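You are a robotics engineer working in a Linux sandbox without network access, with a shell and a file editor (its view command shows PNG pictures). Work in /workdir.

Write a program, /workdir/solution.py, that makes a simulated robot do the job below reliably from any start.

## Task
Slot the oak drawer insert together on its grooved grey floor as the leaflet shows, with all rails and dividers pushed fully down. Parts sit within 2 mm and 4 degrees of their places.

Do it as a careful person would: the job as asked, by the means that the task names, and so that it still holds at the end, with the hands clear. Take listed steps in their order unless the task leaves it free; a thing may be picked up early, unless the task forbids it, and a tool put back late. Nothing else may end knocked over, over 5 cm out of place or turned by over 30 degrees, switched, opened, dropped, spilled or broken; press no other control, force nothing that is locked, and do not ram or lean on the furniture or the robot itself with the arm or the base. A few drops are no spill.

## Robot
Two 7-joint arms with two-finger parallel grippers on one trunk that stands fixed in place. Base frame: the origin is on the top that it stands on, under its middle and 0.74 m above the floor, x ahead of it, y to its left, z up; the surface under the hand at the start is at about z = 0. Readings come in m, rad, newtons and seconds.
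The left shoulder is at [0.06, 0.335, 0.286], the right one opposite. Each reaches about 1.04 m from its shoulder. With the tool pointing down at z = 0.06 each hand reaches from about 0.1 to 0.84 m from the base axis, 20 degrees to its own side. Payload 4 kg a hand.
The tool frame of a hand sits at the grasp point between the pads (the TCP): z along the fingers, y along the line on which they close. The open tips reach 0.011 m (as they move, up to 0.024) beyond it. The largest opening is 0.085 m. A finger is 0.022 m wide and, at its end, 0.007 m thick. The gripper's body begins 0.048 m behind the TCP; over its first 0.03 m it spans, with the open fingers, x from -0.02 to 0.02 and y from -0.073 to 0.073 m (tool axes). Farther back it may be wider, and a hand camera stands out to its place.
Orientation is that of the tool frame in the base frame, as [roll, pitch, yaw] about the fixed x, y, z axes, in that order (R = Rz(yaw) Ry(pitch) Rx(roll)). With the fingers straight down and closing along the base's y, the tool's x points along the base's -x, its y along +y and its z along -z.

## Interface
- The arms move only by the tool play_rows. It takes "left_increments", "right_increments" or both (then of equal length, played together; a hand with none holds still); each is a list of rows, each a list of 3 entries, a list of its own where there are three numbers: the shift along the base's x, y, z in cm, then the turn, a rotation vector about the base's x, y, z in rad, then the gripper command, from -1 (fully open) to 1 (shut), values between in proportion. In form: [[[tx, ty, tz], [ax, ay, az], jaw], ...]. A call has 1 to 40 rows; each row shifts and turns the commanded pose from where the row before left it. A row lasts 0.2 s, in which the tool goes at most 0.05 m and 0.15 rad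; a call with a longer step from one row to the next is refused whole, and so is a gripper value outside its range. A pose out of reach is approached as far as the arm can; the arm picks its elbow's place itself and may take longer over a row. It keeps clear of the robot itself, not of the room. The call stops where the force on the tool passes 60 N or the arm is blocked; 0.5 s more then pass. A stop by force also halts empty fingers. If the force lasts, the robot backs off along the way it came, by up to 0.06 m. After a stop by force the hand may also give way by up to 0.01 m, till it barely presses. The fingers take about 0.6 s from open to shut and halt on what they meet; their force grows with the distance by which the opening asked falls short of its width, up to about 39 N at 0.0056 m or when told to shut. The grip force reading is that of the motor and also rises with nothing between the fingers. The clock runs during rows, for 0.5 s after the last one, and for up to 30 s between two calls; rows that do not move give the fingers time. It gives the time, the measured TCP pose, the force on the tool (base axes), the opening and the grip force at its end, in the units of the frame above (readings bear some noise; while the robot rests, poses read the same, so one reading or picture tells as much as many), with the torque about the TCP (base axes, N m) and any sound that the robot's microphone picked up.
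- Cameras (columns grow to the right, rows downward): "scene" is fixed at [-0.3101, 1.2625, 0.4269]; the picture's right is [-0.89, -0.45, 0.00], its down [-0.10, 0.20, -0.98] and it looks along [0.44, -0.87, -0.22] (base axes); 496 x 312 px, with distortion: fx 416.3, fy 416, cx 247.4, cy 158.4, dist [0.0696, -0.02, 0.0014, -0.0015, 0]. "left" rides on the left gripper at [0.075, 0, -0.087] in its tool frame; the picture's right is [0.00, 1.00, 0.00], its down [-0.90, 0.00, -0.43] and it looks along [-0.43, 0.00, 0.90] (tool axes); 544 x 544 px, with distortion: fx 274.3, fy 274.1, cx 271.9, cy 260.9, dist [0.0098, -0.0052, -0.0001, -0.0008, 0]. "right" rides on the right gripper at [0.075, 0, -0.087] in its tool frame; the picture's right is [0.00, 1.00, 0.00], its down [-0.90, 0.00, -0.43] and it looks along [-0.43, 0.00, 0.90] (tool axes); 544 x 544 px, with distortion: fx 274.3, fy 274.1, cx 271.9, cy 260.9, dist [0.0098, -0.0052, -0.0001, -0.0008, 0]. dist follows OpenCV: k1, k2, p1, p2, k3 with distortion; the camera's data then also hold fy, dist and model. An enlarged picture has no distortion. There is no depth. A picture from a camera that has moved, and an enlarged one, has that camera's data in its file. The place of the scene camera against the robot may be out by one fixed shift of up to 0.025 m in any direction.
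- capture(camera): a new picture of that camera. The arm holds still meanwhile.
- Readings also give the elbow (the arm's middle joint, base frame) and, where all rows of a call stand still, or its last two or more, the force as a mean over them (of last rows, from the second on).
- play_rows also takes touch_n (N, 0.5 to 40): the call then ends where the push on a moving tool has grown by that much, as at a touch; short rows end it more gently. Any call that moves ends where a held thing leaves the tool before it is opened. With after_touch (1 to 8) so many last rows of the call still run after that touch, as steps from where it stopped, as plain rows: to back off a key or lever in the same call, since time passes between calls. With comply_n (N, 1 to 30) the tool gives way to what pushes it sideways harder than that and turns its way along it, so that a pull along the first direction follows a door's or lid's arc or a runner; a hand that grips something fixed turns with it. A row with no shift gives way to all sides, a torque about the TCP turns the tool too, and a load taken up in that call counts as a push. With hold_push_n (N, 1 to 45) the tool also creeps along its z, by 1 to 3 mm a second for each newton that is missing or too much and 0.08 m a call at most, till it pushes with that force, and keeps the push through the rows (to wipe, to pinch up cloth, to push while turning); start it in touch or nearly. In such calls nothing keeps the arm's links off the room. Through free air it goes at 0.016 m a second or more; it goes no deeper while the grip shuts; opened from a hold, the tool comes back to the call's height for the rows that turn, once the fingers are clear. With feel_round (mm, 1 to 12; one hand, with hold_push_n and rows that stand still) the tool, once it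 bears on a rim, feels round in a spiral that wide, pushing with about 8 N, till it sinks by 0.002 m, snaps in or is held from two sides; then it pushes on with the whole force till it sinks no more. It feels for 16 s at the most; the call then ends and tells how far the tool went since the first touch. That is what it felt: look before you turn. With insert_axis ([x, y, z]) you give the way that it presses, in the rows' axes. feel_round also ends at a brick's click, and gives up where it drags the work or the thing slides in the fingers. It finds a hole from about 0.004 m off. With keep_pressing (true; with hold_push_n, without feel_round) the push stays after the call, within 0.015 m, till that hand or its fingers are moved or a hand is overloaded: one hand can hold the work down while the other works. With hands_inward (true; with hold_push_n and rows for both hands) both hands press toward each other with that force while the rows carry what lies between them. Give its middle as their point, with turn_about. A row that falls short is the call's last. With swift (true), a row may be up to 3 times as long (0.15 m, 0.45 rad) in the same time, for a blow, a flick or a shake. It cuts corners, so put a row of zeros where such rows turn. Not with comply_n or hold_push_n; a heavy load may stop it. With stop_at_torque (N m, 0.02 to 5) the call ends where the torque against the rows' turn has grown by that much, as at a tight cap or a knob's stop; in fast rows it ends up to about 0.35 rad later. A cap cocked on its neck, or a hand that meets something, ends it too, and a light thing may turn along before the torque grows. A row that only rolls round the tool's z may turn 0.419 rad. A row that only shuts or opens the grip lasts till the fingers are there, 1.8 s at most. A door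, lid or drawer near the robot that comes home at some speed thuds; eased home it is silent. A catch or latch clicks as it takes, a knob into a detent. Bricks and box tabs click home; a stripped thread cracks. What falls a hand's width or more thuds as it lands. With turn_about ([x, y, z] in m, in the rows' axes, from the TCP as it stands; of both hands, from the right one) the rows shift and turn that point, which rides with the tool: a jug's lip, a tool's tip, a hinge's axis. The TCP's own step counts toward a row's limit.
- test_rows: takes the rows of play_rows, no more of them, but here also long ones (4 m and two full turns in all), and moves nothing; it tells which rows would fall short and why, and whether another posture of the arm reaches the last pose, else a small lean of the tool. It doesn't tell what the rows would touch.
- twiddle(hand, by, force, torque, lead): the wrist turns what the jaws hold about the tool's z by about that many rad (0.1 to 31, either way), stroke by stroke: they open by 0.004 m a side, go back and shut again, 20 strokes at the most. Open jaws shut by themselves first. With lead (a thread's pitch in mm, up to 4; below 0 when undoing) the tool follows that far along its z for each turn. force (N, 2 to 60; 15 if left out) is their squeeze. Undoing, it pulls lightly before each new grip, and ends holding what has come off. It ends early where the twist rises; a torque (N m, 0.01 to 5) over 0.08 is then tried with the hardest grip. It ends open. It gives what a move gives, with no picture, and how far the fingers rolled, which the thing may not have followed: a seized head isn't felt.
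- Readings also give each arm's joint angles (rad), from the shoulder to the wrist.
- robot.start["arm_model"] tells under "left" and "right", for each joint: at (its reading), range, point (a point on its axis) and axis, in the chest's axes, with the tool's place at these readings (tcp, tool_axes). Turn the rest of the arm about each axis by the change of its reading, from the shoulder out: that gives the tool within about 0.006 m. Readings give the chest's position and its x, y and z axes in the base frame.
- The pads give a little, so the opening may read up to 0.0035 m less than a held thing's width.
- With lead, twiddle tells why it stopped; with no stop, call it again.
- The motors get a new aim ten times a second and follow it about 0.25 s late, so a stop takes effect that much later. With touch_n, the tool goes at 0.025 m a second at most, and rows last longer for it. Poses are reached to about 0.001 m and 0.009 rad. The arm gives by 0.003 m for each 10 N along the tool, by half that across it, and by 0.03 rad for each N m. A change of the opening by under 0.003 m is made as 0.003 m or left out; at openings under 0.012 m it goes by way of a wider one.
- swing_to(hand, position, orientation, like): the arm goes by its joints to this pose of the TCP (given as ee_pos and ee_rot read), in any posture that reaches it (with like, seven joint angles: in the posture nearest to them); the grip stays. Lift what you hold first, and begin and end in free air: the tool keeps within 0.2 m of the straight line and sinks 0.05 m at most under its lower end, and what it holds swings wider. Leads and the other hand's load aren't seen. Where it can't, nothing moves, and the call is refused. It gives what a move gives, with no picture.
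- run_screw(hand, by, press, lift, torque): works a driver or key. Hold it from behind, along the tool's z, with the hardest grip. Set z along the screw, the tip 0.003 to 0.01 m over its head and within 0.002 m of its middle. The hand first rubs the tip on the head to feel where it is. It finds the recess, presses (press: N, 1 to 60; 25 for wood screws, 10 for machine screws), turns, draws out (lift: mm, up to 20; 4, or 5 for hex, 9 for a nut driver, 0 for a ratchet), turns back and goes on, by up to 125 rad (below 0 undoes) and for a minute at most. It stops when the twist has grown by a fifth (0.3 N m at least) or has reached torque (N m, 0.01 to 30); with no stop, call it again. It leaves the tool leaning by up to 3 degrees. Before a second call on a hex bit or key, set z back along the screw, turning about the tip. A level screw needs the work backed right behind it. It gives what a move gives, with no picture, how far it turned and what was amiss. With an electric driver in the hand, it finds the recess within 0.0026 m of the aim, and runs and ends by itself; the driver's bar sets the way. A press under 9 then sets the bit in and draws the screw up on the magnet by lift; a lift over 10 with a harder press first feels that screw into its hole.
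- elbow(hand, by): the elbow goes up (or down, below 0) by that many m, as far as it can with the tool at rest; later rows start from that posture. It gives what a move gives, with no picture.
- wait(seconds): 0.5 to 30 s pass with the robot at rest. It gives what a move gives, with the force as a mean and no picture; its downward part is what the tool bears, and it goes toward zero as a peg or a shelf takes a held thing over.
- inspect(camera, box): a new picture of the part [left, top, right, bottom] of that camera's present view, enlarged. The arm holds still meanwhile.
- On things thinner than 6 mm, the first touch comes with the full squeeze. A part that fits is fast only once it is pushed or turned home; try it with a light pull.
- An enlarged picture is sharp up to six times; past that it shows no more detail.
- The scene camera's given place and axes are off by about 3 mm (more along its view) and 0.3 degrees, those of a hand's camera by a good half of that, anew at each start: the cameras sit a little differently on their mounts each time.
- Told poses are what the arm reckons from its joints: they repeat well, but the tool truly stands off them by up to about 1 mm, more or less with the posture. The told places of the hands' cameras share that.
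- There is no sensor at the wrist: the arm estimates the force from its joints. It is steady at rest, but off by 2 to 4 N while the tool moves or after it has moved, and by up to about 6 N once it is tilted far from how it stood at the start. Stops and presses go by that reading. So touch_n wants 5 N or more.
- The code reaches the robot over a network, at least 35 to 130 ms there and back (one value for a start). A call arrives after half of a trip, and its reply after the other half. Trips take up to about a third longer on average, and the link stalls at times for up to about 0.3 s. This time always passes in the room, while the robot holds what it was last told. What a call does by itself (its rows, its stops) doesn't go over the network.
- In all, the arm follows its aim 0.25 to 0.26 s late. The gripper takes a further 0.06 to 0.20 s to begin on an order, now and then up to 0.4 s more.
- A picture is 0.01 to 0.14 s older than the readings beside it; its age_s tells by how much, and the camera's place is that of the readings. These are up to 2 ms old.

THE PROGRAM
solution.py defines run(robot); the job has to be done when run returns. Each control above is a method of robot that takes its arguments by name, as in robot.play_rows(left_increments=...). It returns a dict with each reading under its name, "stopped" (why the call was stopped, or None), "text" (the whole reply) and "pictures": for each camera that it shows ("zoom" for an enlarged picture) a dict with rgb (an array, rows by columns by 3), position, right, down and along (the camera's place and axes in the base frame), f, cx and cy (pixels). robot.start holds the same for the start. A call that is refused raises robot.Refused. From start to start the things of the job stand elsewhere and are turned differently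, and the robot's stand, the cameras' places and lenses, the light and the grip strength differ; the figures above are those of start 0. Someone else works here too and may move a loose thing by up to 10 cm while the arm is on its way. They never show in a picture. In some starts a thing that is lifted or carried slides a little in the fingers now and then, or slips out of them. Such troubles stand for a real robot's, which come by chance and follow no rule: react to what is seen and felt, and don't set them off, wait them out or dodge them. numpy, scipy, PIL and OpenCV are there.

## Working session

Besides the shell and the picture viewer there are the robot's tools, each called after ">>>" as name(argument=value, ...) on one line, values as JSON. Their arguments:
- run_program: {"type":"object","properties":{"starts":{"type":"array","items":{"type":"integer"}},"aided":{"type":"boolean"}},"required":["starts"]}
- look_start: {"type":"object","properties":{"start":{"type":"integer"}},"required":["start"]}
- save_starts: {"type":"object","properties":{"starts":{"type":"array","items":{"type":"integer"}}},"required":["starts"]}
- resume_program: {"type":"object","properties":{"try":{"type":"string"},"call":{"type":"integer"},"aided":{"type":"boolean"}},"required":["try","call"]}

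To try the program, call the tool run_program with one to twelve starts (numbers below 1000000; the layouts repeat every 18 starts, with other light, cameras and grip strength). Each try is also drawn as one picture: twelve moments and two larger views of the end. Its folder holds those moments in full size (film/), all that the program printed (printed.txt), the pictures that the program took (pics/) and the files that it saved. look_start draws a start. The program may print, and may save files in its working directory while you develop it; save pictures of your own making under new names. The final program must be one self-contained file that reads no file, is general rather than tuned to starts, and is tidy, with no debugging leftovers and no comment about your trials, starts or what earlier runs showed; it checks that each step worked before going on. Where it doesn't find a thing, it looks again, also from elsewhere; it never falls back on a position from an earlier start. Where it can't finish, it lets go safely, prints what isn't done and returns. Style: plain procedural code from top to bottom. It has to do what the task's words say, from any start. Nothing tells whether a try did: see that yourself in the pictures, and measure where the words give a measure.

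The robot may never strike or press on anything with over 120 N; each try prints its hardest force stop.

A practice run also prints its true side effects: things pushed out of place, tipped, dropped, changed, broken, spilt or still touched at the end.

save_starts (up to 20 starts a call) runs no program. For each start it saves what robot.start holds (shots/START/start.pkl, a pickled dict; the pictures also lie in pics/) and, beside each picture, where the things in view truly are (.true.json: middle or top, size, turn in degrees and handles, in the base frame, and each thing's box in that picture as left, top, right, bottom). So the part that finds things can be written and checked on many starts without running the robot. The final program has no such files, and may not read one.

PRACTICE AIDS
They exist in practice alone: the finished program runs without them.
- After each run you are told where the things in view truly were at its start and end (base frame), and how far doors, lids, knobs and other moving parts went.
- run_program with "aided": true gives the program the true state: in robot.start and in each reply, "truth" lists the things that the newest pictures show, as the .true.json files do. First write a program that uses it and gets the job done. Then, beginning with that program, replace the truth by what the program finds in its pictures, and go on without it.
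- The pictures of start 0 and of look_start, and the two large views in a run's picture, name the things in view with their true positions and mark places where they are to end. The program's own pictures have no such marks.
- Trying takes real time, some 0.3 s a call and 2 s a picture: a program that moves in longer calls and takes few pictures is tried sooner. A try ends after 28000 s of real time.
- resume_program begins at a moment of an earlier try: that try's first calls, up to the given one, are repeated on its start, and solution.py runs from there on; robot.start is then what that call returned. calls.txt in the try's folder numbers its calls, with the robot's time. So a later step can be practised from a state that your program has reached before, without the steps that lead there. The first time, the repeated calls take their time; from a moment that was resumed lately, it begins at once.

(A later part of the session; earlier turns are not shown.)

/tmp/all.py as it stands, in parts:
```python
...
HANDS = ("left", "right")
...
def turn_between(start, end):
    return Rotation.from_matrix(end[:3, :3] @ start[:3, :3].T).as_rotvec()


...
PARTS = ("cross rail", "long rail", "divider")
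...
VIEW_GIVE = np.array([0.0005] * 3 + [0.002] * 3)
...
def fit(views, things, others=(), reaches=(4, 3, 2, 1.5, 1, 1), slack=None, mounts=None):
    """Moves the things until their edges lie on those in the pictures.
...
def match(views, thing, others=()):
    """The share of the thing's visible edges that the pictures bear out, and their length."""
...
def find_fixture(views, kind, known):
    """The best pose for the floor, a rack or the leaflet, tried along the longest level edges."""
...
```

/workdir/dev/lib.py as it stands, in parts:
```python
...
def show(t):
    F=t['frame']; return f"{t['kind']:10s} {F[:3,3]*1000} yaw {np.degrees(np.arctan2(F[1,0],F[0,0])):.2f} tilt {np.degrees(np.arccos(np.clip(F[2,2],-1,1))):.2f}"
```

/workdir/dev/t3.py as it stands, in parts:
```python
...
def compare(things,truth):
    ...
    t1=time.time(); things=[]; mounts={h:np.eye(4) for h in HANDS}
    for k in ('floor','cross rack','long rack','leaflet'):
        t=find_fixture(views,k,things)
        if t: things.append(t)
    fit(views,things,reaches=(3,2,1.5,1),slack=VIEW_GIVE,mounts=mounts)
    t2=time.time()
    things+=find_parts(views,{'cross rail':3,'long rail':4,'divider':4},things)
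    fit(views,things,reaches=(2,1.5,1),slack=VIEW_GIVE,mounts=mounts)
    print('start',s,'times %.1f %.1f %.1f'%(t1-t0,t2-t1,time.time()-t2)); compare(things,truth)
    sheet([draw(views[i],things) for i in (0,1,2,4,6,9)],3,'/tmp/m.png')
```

>>> run_program(starts=[3,5,6,9,11,12,14,15,16], aided=true)

```text
start 3: the program ran to its end; ended at 49 s after 30 calls; force stops 0; side effects: none; picture: runs/008_start3/film.png
truly, at the start (base frame, m): grooved insert floor middle [0.385, 0.121, 0.006], turned -90.0 degrees; cross rail middle [0.437, -0.171, 0.034], turned 5.0 degrees; cross rail middle [0.441, -0.221, 0.034], turned 5.0 degrees; cross rail middle [0.445, -0.271, 0.034], turned 5.0 degrees; long rail middle [0.425, 0.52, 0.032], turned 0.0 degrees; long rail middle [0.425, 0.47, 0.032], turned 0.0 degrees; long rail middle [0.425, 0.42, 0.032], turned 0.0 degrees; long rail middle [0.348, 0.347, 0.032], turned -5.0 degrees; short dark divider middle [0.199, 0.016, 0.023], turned -58.0 degrees; short dark divider middle [0.209, -0.084, 0.023], turned 44.0 degrees; short dark divider middle [0.245, -0.275, 0.032], turned -169.0 degrees; short dark divider middle [0.454, -0.342, 0.032], turned 82.0 degrees; cross rail board middle [0.399, -0.249, 0.009], turned -85.0 degrees; small carcass door middle [0.779, -0.061, 0.191], turned to 0.0 degrees (shut 0.0, open 100.0); drawer insert leaflet middle [0.631, 0.098, 0.133], turned -91.0 degrees; long rail board middle [0.425, 0.445, 0.009], turned -90.0 degrees
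truly, at the end (base frame, m): grooved insert floor middle [0.385, 0.121, 0.006], turned -90.0 degrees; cross rail middle [0.437, -0.171, 0.034], turned 5.0 degrees; cross rail middle [0.441, -0.221, 0.034], turned 5.0 degrees; cross rail middle [0.445, -0.271, 0.034], turned 5.0 degrees; long rail middle [0.425, 0.52, 0.032], turned 0.0 degrees; long rail middle [0.425, 0.47, 0.032], turned 0.0 degrees; long rail middle [0.425, 0.42, 0.032], turned 0.0 degrees; long rail middle [0.348, 0.347, 0.032], turned -5.0 degrees; short dark divider middle [0.199, 0.016, 0.023], turned -58.0 degrees; short dark divider middle [0.209, -0.084, 0.023], turned 44.0 degrees; short dark divider middle [0.245, -0.275, 0.032], turned -169.0 degrees; short dark divider middle [0.454, -0.342, 0.032], turned 82.0 degrees; drawer insert leaflet middle [0.631, 0.098, 0.133], turned -91.0 degrees; cross rail board middle [0.399, -0.249, 0.009], turned -85.0 degrees; small carcass door middle [0.779, -0.061, 0.191], turned to 0.0 degrees (shut 0.0, open 100.0)
truly, parts that move: small carcass door turns from 0 (shut) to 100 (open) degrees: 0 at the start, 0 to 0 on the way, 0 at the end; front right foot stem slides from 0 (shut) to 10 (open) mm: -0 at the start, -0 to -0 on the way, -0 at the end; front right foot turns from 0 (shut) to 720 (open) degrees: -0 at the start, -0 to -0 on the way, -0 at the end

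start 5: the program ran to its end; ended at 51 s after 30 calls; force stops 0; side effects: none; picture: runs/008_start5/film.png
truly, at the start (base frame, m): grooved insert floor middle [0.284, 0.11, 0.006], turned 98.0 degrees; cross rail middle [0.42, -0.19, 0.034], turned 0.0 degrees; cross rail middle [0.42, -0.24, 0.034], turned 0.0 degrees; cross rail middle [0.42, -0.29, 0.034], turned 0.0 degrees; long rail middle [0.321, 0.478, 0.032], turned 3.0 degrees; long rail middle [0.324, 0.428, 0.032], turned 3.0 degrees; long rail middle [0.326, 0.378, 0.032], turned 3.0 degrees; long rail middle [0.328, 0.328, 0.032], turned 3.0 degrees; short dark divider middle [0.178, -0.246, 0.006], turned 134.0 degrees; short dark divider middle [0.135, -0.135, 0.023], turned -147.0 degrees; short dark divider middle [0.498, -0.346, 0.032], turned 139.0 degrees; short dark divider middle [0.372, -0.357, 0.032], turned 15.0 degrees; drawer insert leaflet middle [0.575, 0.065, 0.133], turned -90.0 degrees; cross rail board middle [0.375, -0.265, 0.009], turned -90.0 degrees; small carcass door middle [0.729, -0.111, 0.191], turned to 0.0 degrees (shut 0.0, open 100.0); front left foot middle [0.79, 0.04, 0.422], turned to -0.0 degrees (shut 0.0, open 720.0)
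truly, at the end (base frame, m): grooved insert floor middle [0.284, 0.11, 0.006], turned 98.0 degrees; cross rail middle [0.42, -0.19, 0.034], turned 0.0 degrees; cross rail middle [0.42, -0.24, 0.034], turned 0.0 degrees; cross rail middle [0.42, -0.29, 0.034], turned 0.0 degrees; long rail middle [0.321, 0.478, 0.032], turned 3.0 degrees; long rail middle [0.324, 0.428, 0.032], turned 3.0 degrees; long rail middle [0.326, 0.378, 0.032], turned 3.0 degrees; long rail middle [0.328, 0.328, 0.032], turned 3.0 degrees; short dark divider middle [0.178, -0.246, 0.006], turned 134.0 degrees; short dark divider middle [0.135, -0.135, 0.023], turned -147.0 degrees; short dark divider middle [0.498, -0.346, 0.032], turned 139.0 degrees; short dark divider middle [0.372, -0.357, 0.032], turned 15.0 degrees; drawer insert leaflet middle [0.575, 0.065, 0.133], turned -90.0 degrees; cross rail board middle [0.375, -0.265, 0.009], turned -90.0 degrees; small carcass door middle [0.729, -0.111, 0.191], turned to 0.0 degrees (shut 0.0, open 100.0); front left foot stem middle [0.79, 0.04, 0.402], slid to -0.0 (shut 0.0, open 0.01)
truly, parts that move: small carcass door turns from 0 (shut) to 100 (open) degrees: 0 at the start, 0 to 0 on the way, 0 at the end; front left foot turns from 0 (shut) to 720 (open) degrees: -0 at the start, -0 to -0 on the way, -0 at the end; front left foot stem slides from 0 (shut) to 10 (open) mm: -0 at the start, -0 to -0 on the way, -0 at the end

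start 6: the program ran to its end; ended at 50 s after 30 calls; force stops 0; side effects: none; picture: runs/008_start6/film.png
truly, at the start (base frame, m): grooved insert floor middle [0.288, 0.094, 0.006], turned 140.0 degrees; cross rail middle [0.505, -0.146, 0.034], turned -1.0 degrees; cross rail middle [0.504, -0.196, 0.034], turned -1.0 degrees; cross rail middle [0.504, -0.246, 0.034], turned -1.0 degrees; long rail middle [0.402, 0.527, 0.032], turned 2.0 degrees; long rail middle [0.404, 0.477, 0.032], turned 2.0 degrees; long rail middle [0.405, 0.427, 0.032], turned 2.0 degrees; long rail middle [0.407, 0.378, 0.032], turned 2.0 degrees; short dark divider middle [0.21, -0.126, 0.023], turned 164.0 degrees; short dark divider middle [0.271, -0.202, 0.023], turned 82.0 degrees; short dark divider middle [0.511, -0.303, 0.032], turned 81.0 degrees; short dark divider middle [0.418, -0.323, 0.032], turned -71.0 degrees; drawer insert leaflet middle [0.625, 0.115, 0.133], turned -90.0 degrees; cross rail board middle [0.459, -0.22, 0.009], turned -91.0 degrees; long rail board middle [0.405, 0.452, 0.009], turned -88.0 degrees; small carcass door middle [0.779, -0.061, 0.191], turned to 0.0 degrees (shut 0.0, open 100.0)
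truly, at the end (base frame, m): grooved insert floor middle [0.288, 0.094, 0.006], turned 140.0 degrees; cross rail middle [0.505, -0.146, 0.034], turned -1.0 degrees; cross rail middle [0.504, -0.196, 0.034], turned -1.0 degrees; cross rail middle [0.504, -0.246, 0.034], turned -1.0 degrees; long rail middle [0.402, 0.527, 0.032], turned 2.0 degrees; long rail middle [0.404, 0.477, 0.032], turned 2.0 degrees; long rail middle [0.405, 0.427, 0.032], turned 2.0 degrees; long rail middle [0.407, 0.378, 0.032], turned 2.0 degrees; short dark divider middle [0.21, -0.126, 0.023], turned 164.0 degrees; short dark divider middle [0.271, -0.202, 0.023], turned 82.0 degrees; short dark divider middle [0.511, -0.303, 0.032], turned 81.0 degrees; short dark divider middle [0.418, -0.323, 0.032], turned -71.0 degrees; drawer insert leaflet middle [0.625, 0.115, 0.133], turned -90.0 degrees; cross rail board middle [0.459, -0.22, 0.009], turned -91.0 degrees; small carcass door middle [0.779, -0.061, 0.191], turned to 0.0 degrees (shut 0.0, open 100.0)
truly, parts that move: small carcass door turns from 0 (shut) to 100 (open) degrees: 0 at the start, 0 to 0 on the way, 0 at the end; front left foot turns from 0 (shut) to 720 (open) degrees: -0 at the start, -0 to -0 on the way, -0 at the end; front right foot turns from 0 (shut) to 720 (open) degrees: -0 at the start, -0 to -0 on the way, -0 at the end

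start 9: the program ran to its end; ended at 53 s after 30 calls; force stops 0; side effects: none; picture: runs/008_start9/film.png
truly, at the start (base frame, m): grooved insert floor middle [0.275, 0.067, 0.006], turned 13.0 degrees; cross rail middle [0.47, -0.19, 0.034], turned 0.0 degrees; cross rail middle [0.47, -0.24, 0.034], turned 0.0 degrees; cross rail middle [0.47, -0.29, 0.034], turned 0.0 degrees; long rail middle [0.405, 0.478, 0.032], turned 2.0 degrees; long rail middle [0.407, 0.429, 0.032], turned 2.0 degrees; long rail middle [0.409, 0.379, 0.032], turned 2.0 degrees; long rail middle [0.411, 0.329, 0.032], turned 2.0 degrees; short dark divider middle [0.116, -0.145, 0.023], turned -131.0 degrees; short dark divider middle [0.268, -0.115, 0.023], turned 163.0 degrees; short dark divider middle [0.349, -0.391, 0.023], turned -162.0 degrees; short dark divider middle [0.245, -0.348, 0.027], turned 27.0 degrees; cross rail board middle [0.425, -0.265, 0.009], turned -90.0 degrees; drawer insert leaflet middle [0.625, 0.065, 0.133], turned -90.0 degrees; small carcass door middle [0.779, -0.111, 0.191], turned to 0.0 degrees (shut 0.0, open 100.0); long rail board middle [0.408, 0.404, 0.009], turned -88.0 degrees
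truly, at the end (base frame, m): grooved insert floor middle [0.275, 0.067, 0.006], turned 13.0 degrees; cross rail middle [0.47, -0.19, 0.034], turned 0.0 degrees; cross rail middle [0.47, -0.24, 0.034], turned 0.0 degrees; cross rail middle [0.47, -0.29, 0.034], turned 0.0 degrees; long rail middle [0.405, 0.478, 0.032], turned 2.0 degrees; long rail middle [0.407, 0.429, 0.032], turned 2.0 degrees; long rail middle [0.409, 0.379, 0.032], turned 2.0 degrees; long rail middle [0.411, 0.329, 0.032], turned 2.0 degrees; short dark divider middle [0.116, -0.145, 0.023], turned -131.0 degrees; short dark divider middle [0.268, -0.115, 0.023], turned 163.0 degrees; short dark divider middle [0.349, -0.391, 0.023], turned -162.0 degrees; short dark divider middle [0.245, -0.348, 0.027], turned 27.0 degrees; drawer insert leaflet middle [0.625, 0.065, 0.133], turned -90.0 degrees; cross rail board middle [0.425, -0.265, 0.009], turned -90.0 degrees; small carcass door middle [0.779, -0.111, 0.191], turned to 0.0 degrees (shut 0.0, open 100.0)
truly, parts that move: small carcass door turns from 0 (shut) to 100 (open) degrees: 0 at the start, 0 to 0 on the way, 0 at the end

start 11: the program ran to its end; ended at 49 s after 30 calls; force stops 0; side effects: none; picture: runs/008_start11/film.png
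truly, at the start (base frame, m): grooved insert floor middle [0.335, 0.065, 0.006], turned -89.0 degrees; cross rail middle [0.407, -0.215, 0.034], turned 6.0 degrees; cross rail middle [0.413, -0.265, 0.034], turned 6.0 degrees; cross rail middle [0.418, -0.315, 0.034], turned 6.0 degrees; long rail middle [0.464, 0.55, 0.012], turned -17.0 degrees; long rail middle [0.393, 0.428, 0.032], turned 2.0 degrees; long rail middle [0.394, 0.378, 0.032], turned 2.0 degrees; long rail middle [0.316, 0.299, 0.032], turned 168.0 degrees; short dark divider middle [0.269, -0.118, 0.023], turned 152.0 degrees; short dark divider middle [0.143, -0.038, 0.023], turned -100.0 degrees; short dark divider middle [0.372, -0.379, 0.032], turned 83.0 degrees; short dark divider middle [0.221, -0.375, 0.032], turned 35.0 degrees; cross rail board middle [0.37, -0.294, 0.009], turned -84.0 degrees; small carcass door middle [0.729, -0.111, 0.191], turned to 0.0 degrees (shut 0.0, open 100.0); drawer insert leaflet middle [0.575, 0.065, 0.133], turned -90.0 degrees; long rail board middle [0.393, 0.403, 0.009], turned -88.0 degrees
truly, at the end (base frame, m): grooved insert floor middle [0.335, 0.065, 0.006], turned -89.0 degrees; cross rail middle [0.407, -0.215, 0.034], turned 6.0 degrees; cross rail middle [0.413, -0.265, 0.034], turned 6.0 degrees; cross rail middle [0.418, -0.315, 0.034], turned 6.0 degrees; long rail middle [0.464, 0.55, 0.012], turned -17.0 degrees; long rail middle [0.393, 0.428, 0.032], turned 2.0 degrees; long rail middle [0.394, 0.378, 0.032], turned 2.0 degrees; long rail middle [0.316, 0.299, 0.032], turned 168.0 degrees; short dark divider middle [0.269, -0.118, 0.023], turned 152.0 degrees; short dark divider middle [0.143, -0.038, 0.023], turned -100.0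 degrees; short dark divider middle [0.372, -0.379, 0.032], turned 83.0 degrees; short dark divider middle [0.221, -0.375, 0.032], turned 35.0 degrees; drawer insert leaflet middle [0.575, 0.065, 0.133], turned -90.0 degrees; small carcass door middle [0.729, -0.111, 0.191], turned to 0.0 degrees (shut 0.0, open 100.0); cross rail board middle [0.37, -0.294, 0.009], turned -84.0 degrees; front left foot middle [0.79, 0.04, 0.422], turned to -0.0 degrees (shut 0.0, open 720.0)
truly, parts that move: small carcass door turns from 0 (shut) to 100 (open) degrees: 0 at the start, 0 to 0 on the way, 0 at the end; front right foot turns from 0 (shut) to 720 (open) degrees: -0 at the start, -0 to -0 on the way, -0 at the end; front left foot turns from 0 (shut) to 720 (open) degrees: -0 at the start, -0 to -0 on the way, -0 at the end

start 12: the program ran to its end; ended at 50 s after 30 calls; force stops 0; side effects: none; picture: runs/008_start12/film.png
truly, at the start (base frame, m): grooved insert floor middle [0.301, 0.047, 0.006], turned -133.0 degrees; cross rail middle [0.453, -0.235, 0.034], turned 6.0 degrees; cross rail middle [0.459, -0.285, 0.034], turned 6.0 degrees; cross rail middle [0.464, -0.335, 0.034], turned 6.0 degrees; long rail middle [0.425, 0.47, 0.032], turned 0.0 degrees; long rail middle [0.425, 0.42, 0.032], turned 0.0 degrees; long rail middle [0.425, 0.37, 0.032], turned 0.0 degrees; long rail middle [0.425, 0.32, 0.032], turned 0.0 degrees; short dark divider middle [0.183, -0.137, 0.023], turned -18.0 degrees; short dark divider middle [0.11, -0.216, 0.023], turned -63.0 degrees; short dark divider middle [0.237, -0.397, 0.006], turned -69.0 degrees; short dark divider middle [0.463, -0.152, 0.023], turned 7.0 degrees; cross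 rail board middle [0.416, -0.314, 0.009], turned -84.0 degrees; drawer insert leaflet middle [0.626, 0.052, 0.133], turned -92.0 degrees; small carcass door middle [0.779, -0.111, 0.191], turned to 0.0 degrees (shut 0.0, open 100.0); long rail board middle [0.425, 0.395, 0.009], turned -90.0 degrees
truly, at the end (base frame, m): grooved insert floor middle [0.301, 0.047, 0.006], turned -133.0 degrees; cross rail middle [0.453, -0.235, 0.034], turned 6.0 degrees; cross rail middle [0.459, -0.285, 0.034], turned 6.0 degrees; cross rail middle [0.464, -0.335, 0.034], turned 6.0 degrees; long rail middle [0.425, 0.47, 0.032], turned 0.0 degrees; long rail middle [0.425, 0.42, 0.032], turned 0.0 degrees; long rail middle [0.425, 0.37, 0.032], turned 0.0 degrees; long rail middle [0.425, 0.32, 0.032], turned 0.0 degrees; short dark divider middle [0.183, -0.137, 0.023], turned -18.0 degrees; short dark divider middle [0.11, -0.216, 0.023], turned -63.0 degrees; short dark divider middle [0.237, -0.397, 0.006], turned -69.0 degrees; short dark divider middle [0.463, -0.152, 0.023], turned 7.0 degrees; drawer insert leaflet middle [0.626, 0.052, 0.133], turned -92.0 degrees; cross rail board middle [0.416, -0.314, 0.009], turned -84.0 degrees; small carcass door middle [0.779, -0.111, 0.191], turned to 0.0 degrees (shut 0.0, open 100.0)
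truly, parts that move: small carcass door turns from 0 (shut) to 100 (open) degrees: 0 at the start, 0 to 0 on the way, 0 at the end; front right foot stem slides from 0 (shut) to 10 (open) mm: -0 at the start, -0 to -0 on the way, -0 at the end; front right foot turns from 0 (shut) to 720 (open) degrees: -0 at the start, -0 to -0 on the way, -0 at the end

start 14: the program ran to its end; ended at 51 s after 30 calls; force stops 0; side effects: none; picture: runs/008_start14/film.png
truly, at the start (base frame, m): grooved insert floor middle [0.258, 0.092, 0.006], turned 26.0 degrees; cross rail middle [0.42, -0.19, 0.034], turned 0.0 degrees; cross rail middle [0.42, -0.24, 0.034], turned 0.0 degrees; cross rail middle [0.42, -0.29, 0.034], turned 0.0 degrees; long rail middle [0.441, 0.545, 0.006], turned 4.0 degrees; long rail middle [0.375, 0.42, 0.032], turned 0.0 degrees; long rail middle [0.375, 0.37, 0.032], turned 0.0 degrees; long rail middle [0.375, 0.32, 0.032], turned 0.0 degrees; short dark divider middle [0.145, -0.146, 0.023], turned -80.0 degrees; short dark divider middle [0.209, -0.122, 0.023], turned -87.0 degrees; short dark divider middle [0.181, -0.298, 0.006], turned -58.0 degrees; short dark divider middle [0.332, -0.394, 0.027], turned -94.0 degrees; long rail board middle [0.375, 0.395, 0.009], turned -90.0 degrees; drawer insert leaflet middle [0.575, 0.065, 0.133], turned -90.0 degrees; small carcass door middle [0.729, -0.111, 0.191], turned to 0.0 degrees (shut 0.0, open 100.0); cross rail board middle [0.375, -0.265, 0.009], turned -90.0 degrees
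truly, at the end (base frame, m): grooved insert floor middle [0.258, 0.092, 0.006], turned 26.0 degrees; cross rail middle [0.42, -0.19, 0.034], turned 0.0 degrees; cross rail middle [0.42, -0.24, 0.034], turned 0.0 degrees; cross rail middle [0.42, -0.29, 0.034], turned 0.0 degrees; long rail middle [0.441, 0.545, 0.006], turned 4.0 degrees; long rail middle [0.375, 0.42, 0.032], turned 0.0 degrees; long rail middle [0.375, 0.37, 0.032], turned 0.0 degrees; long rail middle [0.375, 0.32, 0.032], turned 0.0 degrees; short dark divider middle [0.145, -0.146, 0.023], turned -80.0 degrees; short dark divider middle [0.209, -0.122, 0.023], turned -87.0 degrees; short dark divider middle [0.181, -0.298, 0.006], turned -58.0 degrees; short dark divider middle [0.332, -0.394, 0.027], turned -94.0 degrees; drawer insert leaflet middle [0.575, 0.065, 0.133], turned -90.0 degrees; cross rail board middle [0.375, -0.265, 0.009], turned -90.0 degrees; small carcass door middle [0.729, -0.111, 0.191], turned to 0.0 degrees (shut 0.0, open 100.0); front left foot stem middle [0.79, 0.04, 0.402], slid to -0.0 (shut 0.0, open 0.01)
truly, parts that move: small carcass door turns from 0 (shut) to 100 (open) degrees: 0 at the start, 0 to 0 on the way, 0 at the end; front left foot stem slides from 0 (shut) to 10 (open) mm: -0 at the start, -0 to -0 on the way, -0 at the end; front left foot turns from 0 (shut) to 720 (open) degrees: -0 at the start, -0 to -0 on the way, -0 at the end

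start 15: the program ran to its end; ended at 50 s after 30 calls; force stops 0; side effects: none; picture: runs/008_start15/film.png
truly, at the start (base frame, m): grooved insert floor middle [0.304, 0.163, 0.006], turned -87.0 degrees; cross rail middle [0.42, -0.14, 0.034], turned 0.0 degrees; cross rail middle [0.42, -0.19, 0.034], turned 0.0 degrees; cross rail middle [0.42, -0.24, 0.034], turned 0.0 degrees; long rail middle [0.368, 0.531, 0.032], turned 4.0 degrees; long rail middle [0.371, 0.481, 0.032], turned 4.0 degrees; long rail middle [0.311, 0.589, 0.006], turned 2.0 degrees; long rail middle [0.378, 0.381, 0.032], turned 4.0 degrees; short dark divider middle [0.191, -0.033, 0.023], turned 18.0 degrees; short dark divider middle [0.263, -0.117, 0.032], turned 164.0 degrees; short dark divider middle [0.368, -0.343, 0.023], turned 178.0 degrees; short dark divider middle [0.184, -0.204, 0.006], turned -115.0 degrees; drawer insert leaflet middle [0.575, 0.115, 0.133], turned -90.0 degrees; small carcass door middle [0.729, -0.061, 0.191], turned to 0.0 degrees (shut 0.0, open 100.0); long rail board middle [0.373, 0.456, 0.009], turned -86.0 degrees; cross rail board middle [0.375, -0.215, 0.009], turned -90.0 degrees
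truly, at the end (base frame, m): grooved insert floor middle [0.304, 0.163, 0.006], turned -87.0 degrees; cross rail middle [0.42, -0.14, 0.034], turned 0.0 degrees; cross rail middle [0.42, -0.19, 0.034], turned 0.0 degrees; cross rail middle [0.42, -0.24, 0.034], turned 0.0 degrees; long rail middle [0.368, 0.531, 0.032], turned 4.0 degrees; long rail middle [0.371, 0.481, 0.032], turned 4.0 degrees; long rail middle [0.311, 0.589, 0.006], turned 2.0 degrees; long rail middle [0.378, 0.381, 0.032], turned 4.0 degrees; short dark divider middle [0.191, -0.033, 0.023], turned 18.0 degrees; short dark divider middle [0.263, -0.117, 0.032], turned 164.0 degrees; short dark divider middle [0.368, -0.343, 0.023], turned 178.0 degrees; short dark divider middle [0.184, -0.204, 0.006], turned -115.0 degrees; drawer insert leaflet middle [0.575, 0.115, 0.133], turned -90.0 degrees; cross rail board middle [0.375, -0.215, 0.009], turned -90.0 degrees; small carcass door middle [0.729, -0.061, 0.191], turned to 0.0 degrees (shut 0.0, open 100.0)
truly, parts that move: small carcass door turns from 0 (shut) to 100 (open) degrees: 0 at the start, 0 to 0 on the way, 0 at the end; front left foot turns from 0 (shut) to 720 (open) degrees: -0 at the start, -0 to -0 on the way, -0 at the end; front right foot turns from 0 (shut) to 720 (open) degrees: -0 at the start, -0 to -0 on the way, -0 at the end

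start 16: the program ran to its end; ended at 52 s after 30 calls; force stops 0; side effects: none; picture: runs/008_start16/film.png
truly, at the start (base frame, m): grooved insert floor middle [0.327, 0.111, 0.006], turned -96.0 degrees; cross rail middle [0.447, -0.219, 0.034], turned 11.0 degrees; cross rail middle [0.456, -0.268, 0.034], turned 11.0 degrees; cross rail middle [0.466, -0.317, 0.034], turned 11.0 degrees; long rail middle [0.437, 0.553, 0.011], turned -166.0 degrees; long rail middle [0.386, 0.428, 0.032], turned 1.0 degrees; long rail middle [0.387, 0.378, 0.032], turned 1.0 degrees; long rail middle [0.388, 0.328, 0.032], turned 1.0 degrees; short dark divider middle [0.136, -0.21, 0.023], turned 6.0 degrees; short dark divider middle [0.209, -0.054, 0.023], turned -62.0 degrees; short dark divider middle [0.527, -0.385, 0.032], turned -72.0 degrees; short dark divider middle [0.385, -0.387, 0.032], turned 36.0 degrees; small carcass door middle [0.729, -0.111, 0.191], turned to 0.0 degrees (shut 0.0, open 100.0); drawer insert leaflet middle [0.576, 0.063, 0.133], turned -88.0 degrees; long rail board middle [0.387, 0.403, 0.009], turned -89.0 degrees; front left foot stem middle [0.79, 0.04, 0.402], slid to -0.0 (shut 0.0, open 0.01)
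truly, at the end (base frame, m): grooved insert floor middle [0.327, 0.111, 0.006], turned -96.0 degrees; cross rail middle [0.447, -0.219, 0.034], turned 11.0 degrees; cross rail middle [0.456, -0.268, 0.034], turned 11.0 degrees; cross rail middle [0.466, -0.317, 0.034], turned 11.0 degrees; long rail middle [0.437, 0.553, 0.011], turned -166.0 degrees; long rail middle [0.386, 0.428, 0.032], turned 1.0 degrees; long rail middle [0.387, 0.378, 0.032], turned 1.0 degrees; long rail middle [0.388, 0.328, 0.032], turned 1.0 degrees; short dark divider middle [0.136, -0.21, 0.023], turned 6.0 degrees; short dark divider middle [0.209, -0.054, 0.023], turned -62.0 degrees; short dark divider middle [0.527, -0.385, 0.032], turned -72.0 degrees; short dark divider middle [0.385, -0.387, 0.032], turned 36.0 degrees; drawer insert leaflet middle [0.576, 0.063, 0.133], turned -88.0 degrees; small carcass door middle [0.729, -0.111, 0.191], turned to 0.0 degrees (shut 0.0, open 100.0); cross rail board middle [0.417, -0.301, 0.009], turned -79.0 degrees; front left foot stem middle [0.79, 0.04, 0.402], slid to -0.0 (shut 0.0, open 0.01)
truly, parts that move: small carcass door turns from 0 (shut) to 100 (open) degrees: 0 at the start, 0 to 0 on the way, 0 at the end; front left foot stem slides from 0 (shut) to 10 (open) mm: -0 at the start, -0 to -0 on the way, -0 at the end; front left foot turns from 0 (shut) to 720 (open) degrees: -0 at the start, -0 to -0 on the way, -0 at the end; front right foot stem slides from 0 (shut) to 10 (open) mm: -0 at the start, -0 to -0 on the way, -0 at the end
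```

```bash
cd /workdir
python3 dev/t3.py 17 | grep -v " ok "; cp /tmp/m.png /tmp/m17.png; (python3 dev/t3.py 3 5 6 9 11 > /tmp/a.txt & python3 dev/t3.py 12 14 15 16 > /tmp/b.txt; wait); cat /tmp/a.txt /tmp/b.txt
```

```text
tried 301 [('l', 0.83, 1.87), ('l', 0.87, 1.84), ('l', 0.92, 1.83), ('l', 0.87, 1.61), ('c', 0.71, 0.74), ('c', 0.71, 0.68), ('d', 0.71, 0.32), ('d', 0.73, 0.27), ('c', 0.66, 0.23), ('d', 0.56, 0.08)]
start 17 times 4.7 3.7 28.6
   BAD cross rail [ 0.428 -0.302  0.034] [-0.877 52.22  -0.238] dyaw 0.2 tilt 0.3/0 [0.74 3.58]
   BAD divider [ 0.225 -0.234  0.032] [ 0.81   1.019 -3.641] dyaw -0.1 tilt 1.2/0 [0.75 1.56]
   BAD divider [ 0.203 -0.089  0.023] [  22.81  -143.981    5.359] dyaw 2.9 tilt 1.2/0 [0.75 1.56]
   BAD divider [ 0.482 -0.378  0.032] [-112.621   75.093    0.9  ] dyaw 10.5 tilt 178.7/0 [0.63 1.54]
   BAD leaflet [0.478 0.065 0.   ] [  0.349 -10.326   6.856] dyaw 0.0 tilt 28.6/0 [0.69 2.61]
tried 170 [('l', 0.81, 2.36), ('l', 0.82, 2.01), ('l', 0.83, 2.0), ('l', 0.84, 1.91), ('c', 0.84, 1.32), ('c', 0.87, 1.17), ('c', 0.75, 0.98), ('d', 0.87, 0.89), ('d', 0.9, 0.85), ('d', 0.86, 0.64), ('d', 0.85, 0.41)]
start 3 times 4.7 3.7 15.1
   BAD cross rail [ 0.441 -0.221  0.034] [-0.078  3.207 -0.355] dyaw -0.2 tilt 5.9/0 [0.74 3.82]
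   BAD leaflet [0.534 0.098 0.   ] [-263.435 -601.745   -0.407] dyaw -89.0 tilt 28.1/0 [0.78 1.97]
tried 142 [('l', 0.84, 2.58), ('l', 0.85, 2.43), ('l', 0.86, 2.31), ('l', 0.85, 2.08), ('c', 0.81, 1.44), ('c', 0.78, 1.26), ('c', 0.74, 0.95), ('l', 0.74, 0.83), ('d', 0.88, 0.79), ('d', 0.86, 0.73), ('d', 0.85, 0.43), ('d', 0.85, 0.31)]
start 5 times 4.6 4.2 13.4
   BAD cross rail [ 0.42  -0.29   0.034] [-0.092  2.87  -0.29 ] dyaw -0.0 tilt 6.0/0 [0.76 3.9 ]
   BAD divider [ 0.498 -0.346  0.032] [-125.932  -10.747   -0.628] dyaw 56.4 tilt 0.6/0 [0.85 1.23]
   BAD leaflet [0.478 0.065 0.   ] [-0.412 -7.873  6.579] dyaw 0.0 tilt 28.6/0 [0.75 3.95]
tried 138 [('l', 0.79, 1.92), ('l', 0.76, 1.75), ('l', 0.77, 1.63), ('l', 0.78, 1.6), ('c', 0.88, 1.0), ('c', 0.86, 1.0), ('c', 0.89, 0.93), ('d', 0.9, 0.82), ('d', 0.91, 0.7), ('d', 0.86, 0.51), ('l', 0.63, 0.4), ('d', 0.95, 0.37), ('l', 0.55, 0.17)]
start 6 times 4.5 3.9 11.7
tried 205 [('l', 0.83, 2.17), ('l', 0.78, 2.15), ('l', 0.8, 2.08), ('l', 0.82, 1.93), ('c', 0.86, 1.27), ('c', 0.83, 1.08), ('c', 0.81, 0.95), ('d', 0.85, 0.72), ('d', 0.84, 0.7), ('d', 0.89, 0.58), ('d', 0.82, 0.57), ('c', 0.55, 0.17)]
start 9 times 4.5 3.7 18.6
   BAD leaflet [0.528 0.065 0.   ] [-163.155  579.206   -0.749] dyaw 90.0 tilt 28.1/0 [0.7  2.24]
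tried 161 [('l', 0.77, 2.1), ('l', 0.84, 1.73), ('l', 0.82, 1.71), ('l', 0.76, 1.58), ('c', 0.82, 1.39), ('c', 0.78, 1.19), ('c', 0.79, 1.18), ('d', 0.77, 0.68), ('d', 0.79, 0.56), ('d', 0.86, 0.52), ('d', 0.78, 0.49)]
start 11 times 4.4 4.1 15.0
tried 67 [('l', 0.78, 1.81), ('l', 0.78, 1.77), ('l', 0.74, 1.74), ('l', 0.77, 1.61), ('c', 0.78, 0.88), ('c', 0.76, 0.88), ('c', 0.74, 0.87), ('d', 0.88, 0.72), ('d', 0.82, 0.66), ('d', 0.82, 0.66), ('d', 0.8, 0.48)]
start 12 times 4.7 4.0 6.3
tried 164 [('l', 0.85, 2.13), ('l', 0.87, 1.99), ('l', 0.82, 1.98), ('l', 0.85, 1.78), ('c', 0.87, 1.34), ('c', 0.87, 1.3), ('c', 0.85, 1.18), ('d', 0.89, 0.78), ('d', 0.87, 0.78), ('d', 0.87, 0.74), ('d', 0.75, 0.24)]
start 14 times 4.5 4.2 15.6
   BAD divider [ 0.332 -0.394  0.027] [-150.489   94.653  -20.6  ] dyaw 35.8 tilt 90.0/12 [0.87 2.1 ]
tried 108 [('l', 0.84, 1.99), ('l', 0.84, 1.82), ('l', 0.87, 1.71), ('l', 0.88, 1.68), ('c', 0.86, 1.38), ('c', 0.83, 1.31), ('c', 0.85, 1.21), ('d', 0.89, 0.99), ('d', 0.91, 0.87), ('d', 0.91, 0.61), ('d', 0.84, 0.58), ('d', 0.8, 0.26)]
start 15 times 4.5 4.0 11.0
tried 144 [('l', 0.85, 1.85), ('l', 0.8, 1.79), ('l', 0.79, 1.79), ('l', 0.84, 1.74), ('c', 0.82, 1.16), ('c', 0.83, 1.08), ('c', 0.85, 0.95), ('d', 0.85, 0.77), ('d', 0.85, 0.62), ('d', 0.8, 0.44), ('d', 0.73, 0.23)]
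start 16 times 4.9 4.0 13.2
   BAD divider [ 0.527 -0.385  0.032] [-140.822   -1.739    0.232] dyaw -71.6 tilt 0.4/0 [0.8  1.47]
```

View /tmp/m17.png

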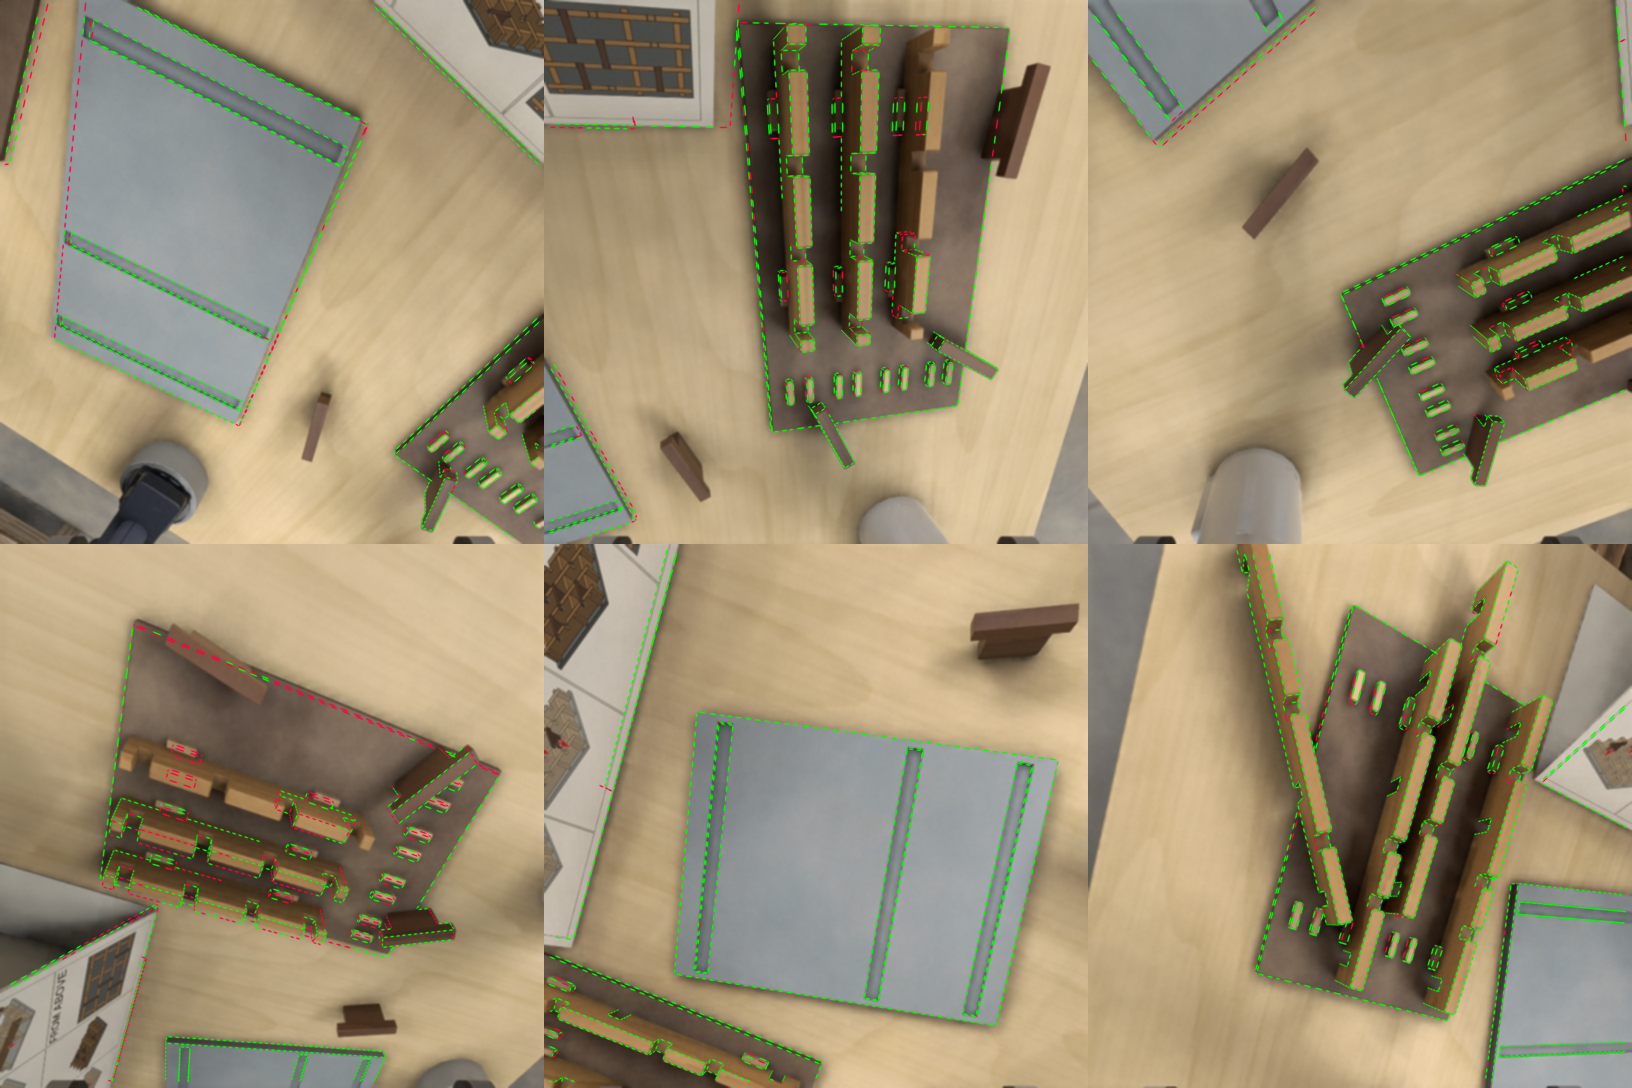

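```bash
cd /workdir; python3 - <<'E'
p='dev/t3.py'; s=open(p).read()
s=s.replace("""for k in ('floor','cross rack','long rack','leaflet'):""","for k in ('floor','cross rack','long rack'):")
s=s.replace("""    fit(views,things,reaches=(3,2,1.5,1),slack=VIEW_GIVE,mounts=mounts)
""","""    fit(views,things,reaches=(8,8,6,6,4,4,3,2,1.5,1),slack=VIEW_GIVE,mounts=mounts)
    print([(mounts[h][:3,3]*1000,turn_between(np.eye(4),mounts[h])*1000) for h in HANDS],[round(float(match([v],things[0])[0]),2) for v in views])
    things.append(find_fixture(views,'leaflet',things))
""")
s=s.replace("""; compare(things,truth)""","""; compare(things,truth)
    for t in things:
        if t['kind'] in PARTS and min(np.linalg.norm(t['frame'][:3,3]-x['centre']) for x in truth)>0.005: print('   FALSE',show(t),np.array([match([v],t,things) for v in views]).T.round(2))""")
open(p,'w').write(s)
E
(python3 dev/t3.py 17 5 14 > /tmp/a.txt & python3 dev/t3.py 16 7 8 > /tmp/b.txt; wait); cat /tmp/a.txt /tmp/b.txt
```

```text
[(array([-1.1  ,  0.382,  1.913]), array([ 1.166,  0.378, -0.478])), (array([1.017, 0.841, 2.636]), array([-1.855,  0.224, -2.141]))] [0.89, 0.94, 0.96, 0.94, 0.94, 0.98, 0.89, 0.87, 0.71, 0.89, 0.87, 0.69]
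tried 126 [('l', 0.84, 1.93), ('l', 0.87, 1.85), ('l', 0.93, 1.84), ('l', 0.86, 1.64), ('c', 0.88, 1.44), ('c', 0.87, 1.26), ('c', 0.77, 0.94), ('d', 0.9, 0.8), ('d', 0.87, 0.66), ('d', 0.82, 0.46), ('d', 0.88, 0.33)]
start 17 times 5.1 4.0 15.7
   BAD cross rail [ 0.428 -0.302  0.034] [-0.106  1.092 -0.234] dyaw 0.0 tilt 4.5/0 [0.77 3.45]
   BAD leaflet [0.478 0.065 0.   ] [-0.033 -8.825  5.934] dyaw 0.1 tilt 28.2/0 [0.75 3.15]
[(array([ 0.451, -0.097,  1.742]), array([ 0.639, -2.097,  0.573])), (array([ 2.247, -0.452, -2.43 ]), array([ 0.605,  1.908, -0.538]))] [0.84, 0.85, 0.86, 0.92, 0.84, 0.91, 0.92, 0.9, 0.88, 0.95, 0.94, 0.88]
tried 182 [('l', 0.85, 2.61), ('l', 0.85, 2.43), ('l', 0.86, 2.31), ('l', 0.85, 2.07), ('c', 0.84, 1.4), ('c', 0.82, 1.3), ('c', 0.76, 1.01), ('d', 0.9, 0.85), ('d', 0.88, 0.78), ('d', 0.85, 0.49), ('d', 0.85, 0.31)]
start 5 times 5.2 4.8 19.8
   BAD cross rail [ 0.42  -0.29   0.034] [-0.131  2.551 -0.372] dyaw -0.0 tilt 6.0/0 [0.76 3.9 ]
   BAD divider [ 0.498 -0.346  0.032] [-126.132  -11.114   -0.137] dyaw 56.4 tilt 0.2/0 [0.85 1.51]
   FALSE divider    [500.56  201.892  12.233] yaw 90.01 tilt 86.33 [[0.   0.   0.   0.   0.89 0.   0.84 0.94 0.   0.79 0.91 0.8 ]
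 [0.   0.   0.   0.   0.12 0.   0.17 0.16 0.   0.15 0.14 0.14]]
[(array([-1.822,  0.116,  0.984]), array([ 2.263, -2.532, -3.025])), (array([ 0.313,  0.233, -1.289]), array([-0.136, -2.708, -1.92 ]))] [0.88, 0.91, 0.93, 0.9, 0.87, 0.89, 0.89, 0.85, 0.92, 0.77, 0.92, 0.91]
tried 220 [('l', 0.85, 2.14), ('l', 0.82, 2.02), ('l', 0.88, 2.01), ('l', 0.85, 1.81), ('c', 0.87, 1.34), ('c', 0.87, 1.3), ('c', 0.85, 1.17), ('d', 0.89, 0.79), ('d', 0.87, 0.77), ('d', 0.87, 0.74), ('d', 0.79, 0.15)]
start 14 times 5.4 5.4 24.2
   BAD divider [ 0.332 -0.394  0.027] [-150.482   94.72   -20.589] dyaw 35.8 tilt 90.0/12 [0.87 2.1 ]
   FALSE divider    [501.769 153.712  11.624] yaw 89.72 tilt 94.98 [[0.   0.   0.   0.   0.81 0.   0.88 0.8  0.   0.79 0.8  0.16]
 [0.   0.   0.   0.   0.07 0.   0.17 0.04 0.   0.14 0.07 0.02]]
[(array([ 0.815, -0.102, -0.377]), array([ 1.436, -0.354,  3.722])), (array([ 0.774, -0.396, -0.251]), array([-0.792,  1.461, -0.71 ]))] [0.86, 0.8, 0.85, 0.9, 0.79, 0.88, 0.84, 0.85, 0.89, 0.85, 0.83, 0.76]
tried 149 [('l', 0.85, 1.85), ('l', 0.79, 1.78), ('l', 0.8, 1.78), ('l', 0.84, 1.73), ('c', 0.82, 1.17), ('c', 0.82, 1.07), ('c', 0.84, 0.94), ('d', 0.85, 0.78), ('d', 0.85, 0.62), ('d', 0.8, 0.44), ('d', 0.73, 0.22)]
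start 16 times 5.2 4.6 14.4
   BAD divider [ 0.527 -0.385  0.032] [-140.847   -1.751    0.24 ] dyaw -71.6 tilt 0.4/0 [0.81 1.47]
   FALSE divider    [ 508.987 -103.841   13.708] yaw -87.44 tilt 92.47 [[0.93 0.91 0.76 0.65 0.67 0.59 0.   0.   0.   0.   0.18 0.  ]
 [0.11 0.16 0.16 0.16 0.14 0.17 0.   0.   0.   0.   0.04 0.  ]]
[(array([-0.195,  0.529, -2.728]), array([1.476, 3.864, 0.622])), (array([-0.609, -0.048,  2.714]), array([ 0.122,  0.718, -1.243]))] [0.91, 0.87, 0.96, 0.96, 0.91, 0.92, 0.91, 0.87, 0.65, 0.94, 0.94, 0.85]
tried 268 [('l', 0.88, 2.16), ('l', 0.84, 2.1), ('l', 0.92, 1.87), ('l', 0.85, 1.73), ('c', 0.85, 1.2), ('c', 0.88, 1.15), ('c', 0.87, 1.02), ('d', 0.83, 0.59), ('d', 0.88, 0.59), ('d', 0.9, 0.57), ('d', 0.85, 0.39), ('d', 0.61, 0.04)]
start 7 times 5.1 4.2 29.0
   BAD leaflet [0.478 0.065 0.   ] [ 0.535 -8.468  5.628] dyaw -0.0 tilt 28.2/0 [0.75 3.18]
[(array([-1.096, -0.119, -1.558]), array([ 0.89 , -0.621,  0.073])), (array([ 0.287, -0.043,  2.124]), array([ 0.283, -2.122, -1.176]))] [0.87, 0.86, 0.87, 0.9, 0.91, 0.86, 0.9, 0.65, 0.63, 0.83, 0.83, 0.0]
tried 301 [('l', 0.81, 2.34), ('l', 0.86, 2.09), ('l', 0.85, 2.02), ('l', 0.76, 1.78), ('c', 0.84, 0.74), ('c', 0.87, 0.73), ('c', 0.83, 0.7), ('d', 0.87, 0.65), ('d', 0.82, 0.38), ('d', 0.85, 0.19), ('c', 0.56, 0.15), ('c', 0.56, 0.12), ('d', 0.6, 0.06), ('d', 0.57, 0.06)]
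start 8 times 5.6 4.2 27.9
   BAD divider [ 0.574 -0.419  0.032] [-89.967 -23.803   0.265] dyaw 82.7 tilt 0.2/0 [0.88 0.54]
   BAD leaflet [0.528 0.015 0.   ] [-169.123  579.703   -1.402] dyaw 90.0 tilt 28.1/0 [0.81 2.14]
   FALSE divider    [ 568.086 -145.16    32.521] yaw 90.65 tilt 77.99 [[0.   0.93 0.   0.   0.48 0.69 0.   0.   0.   0.   0.   0.  ]
 [0.   0.01 0.   0.   0.34 0.32 0.   0.   0.   0.   0.   0.  ]]
```

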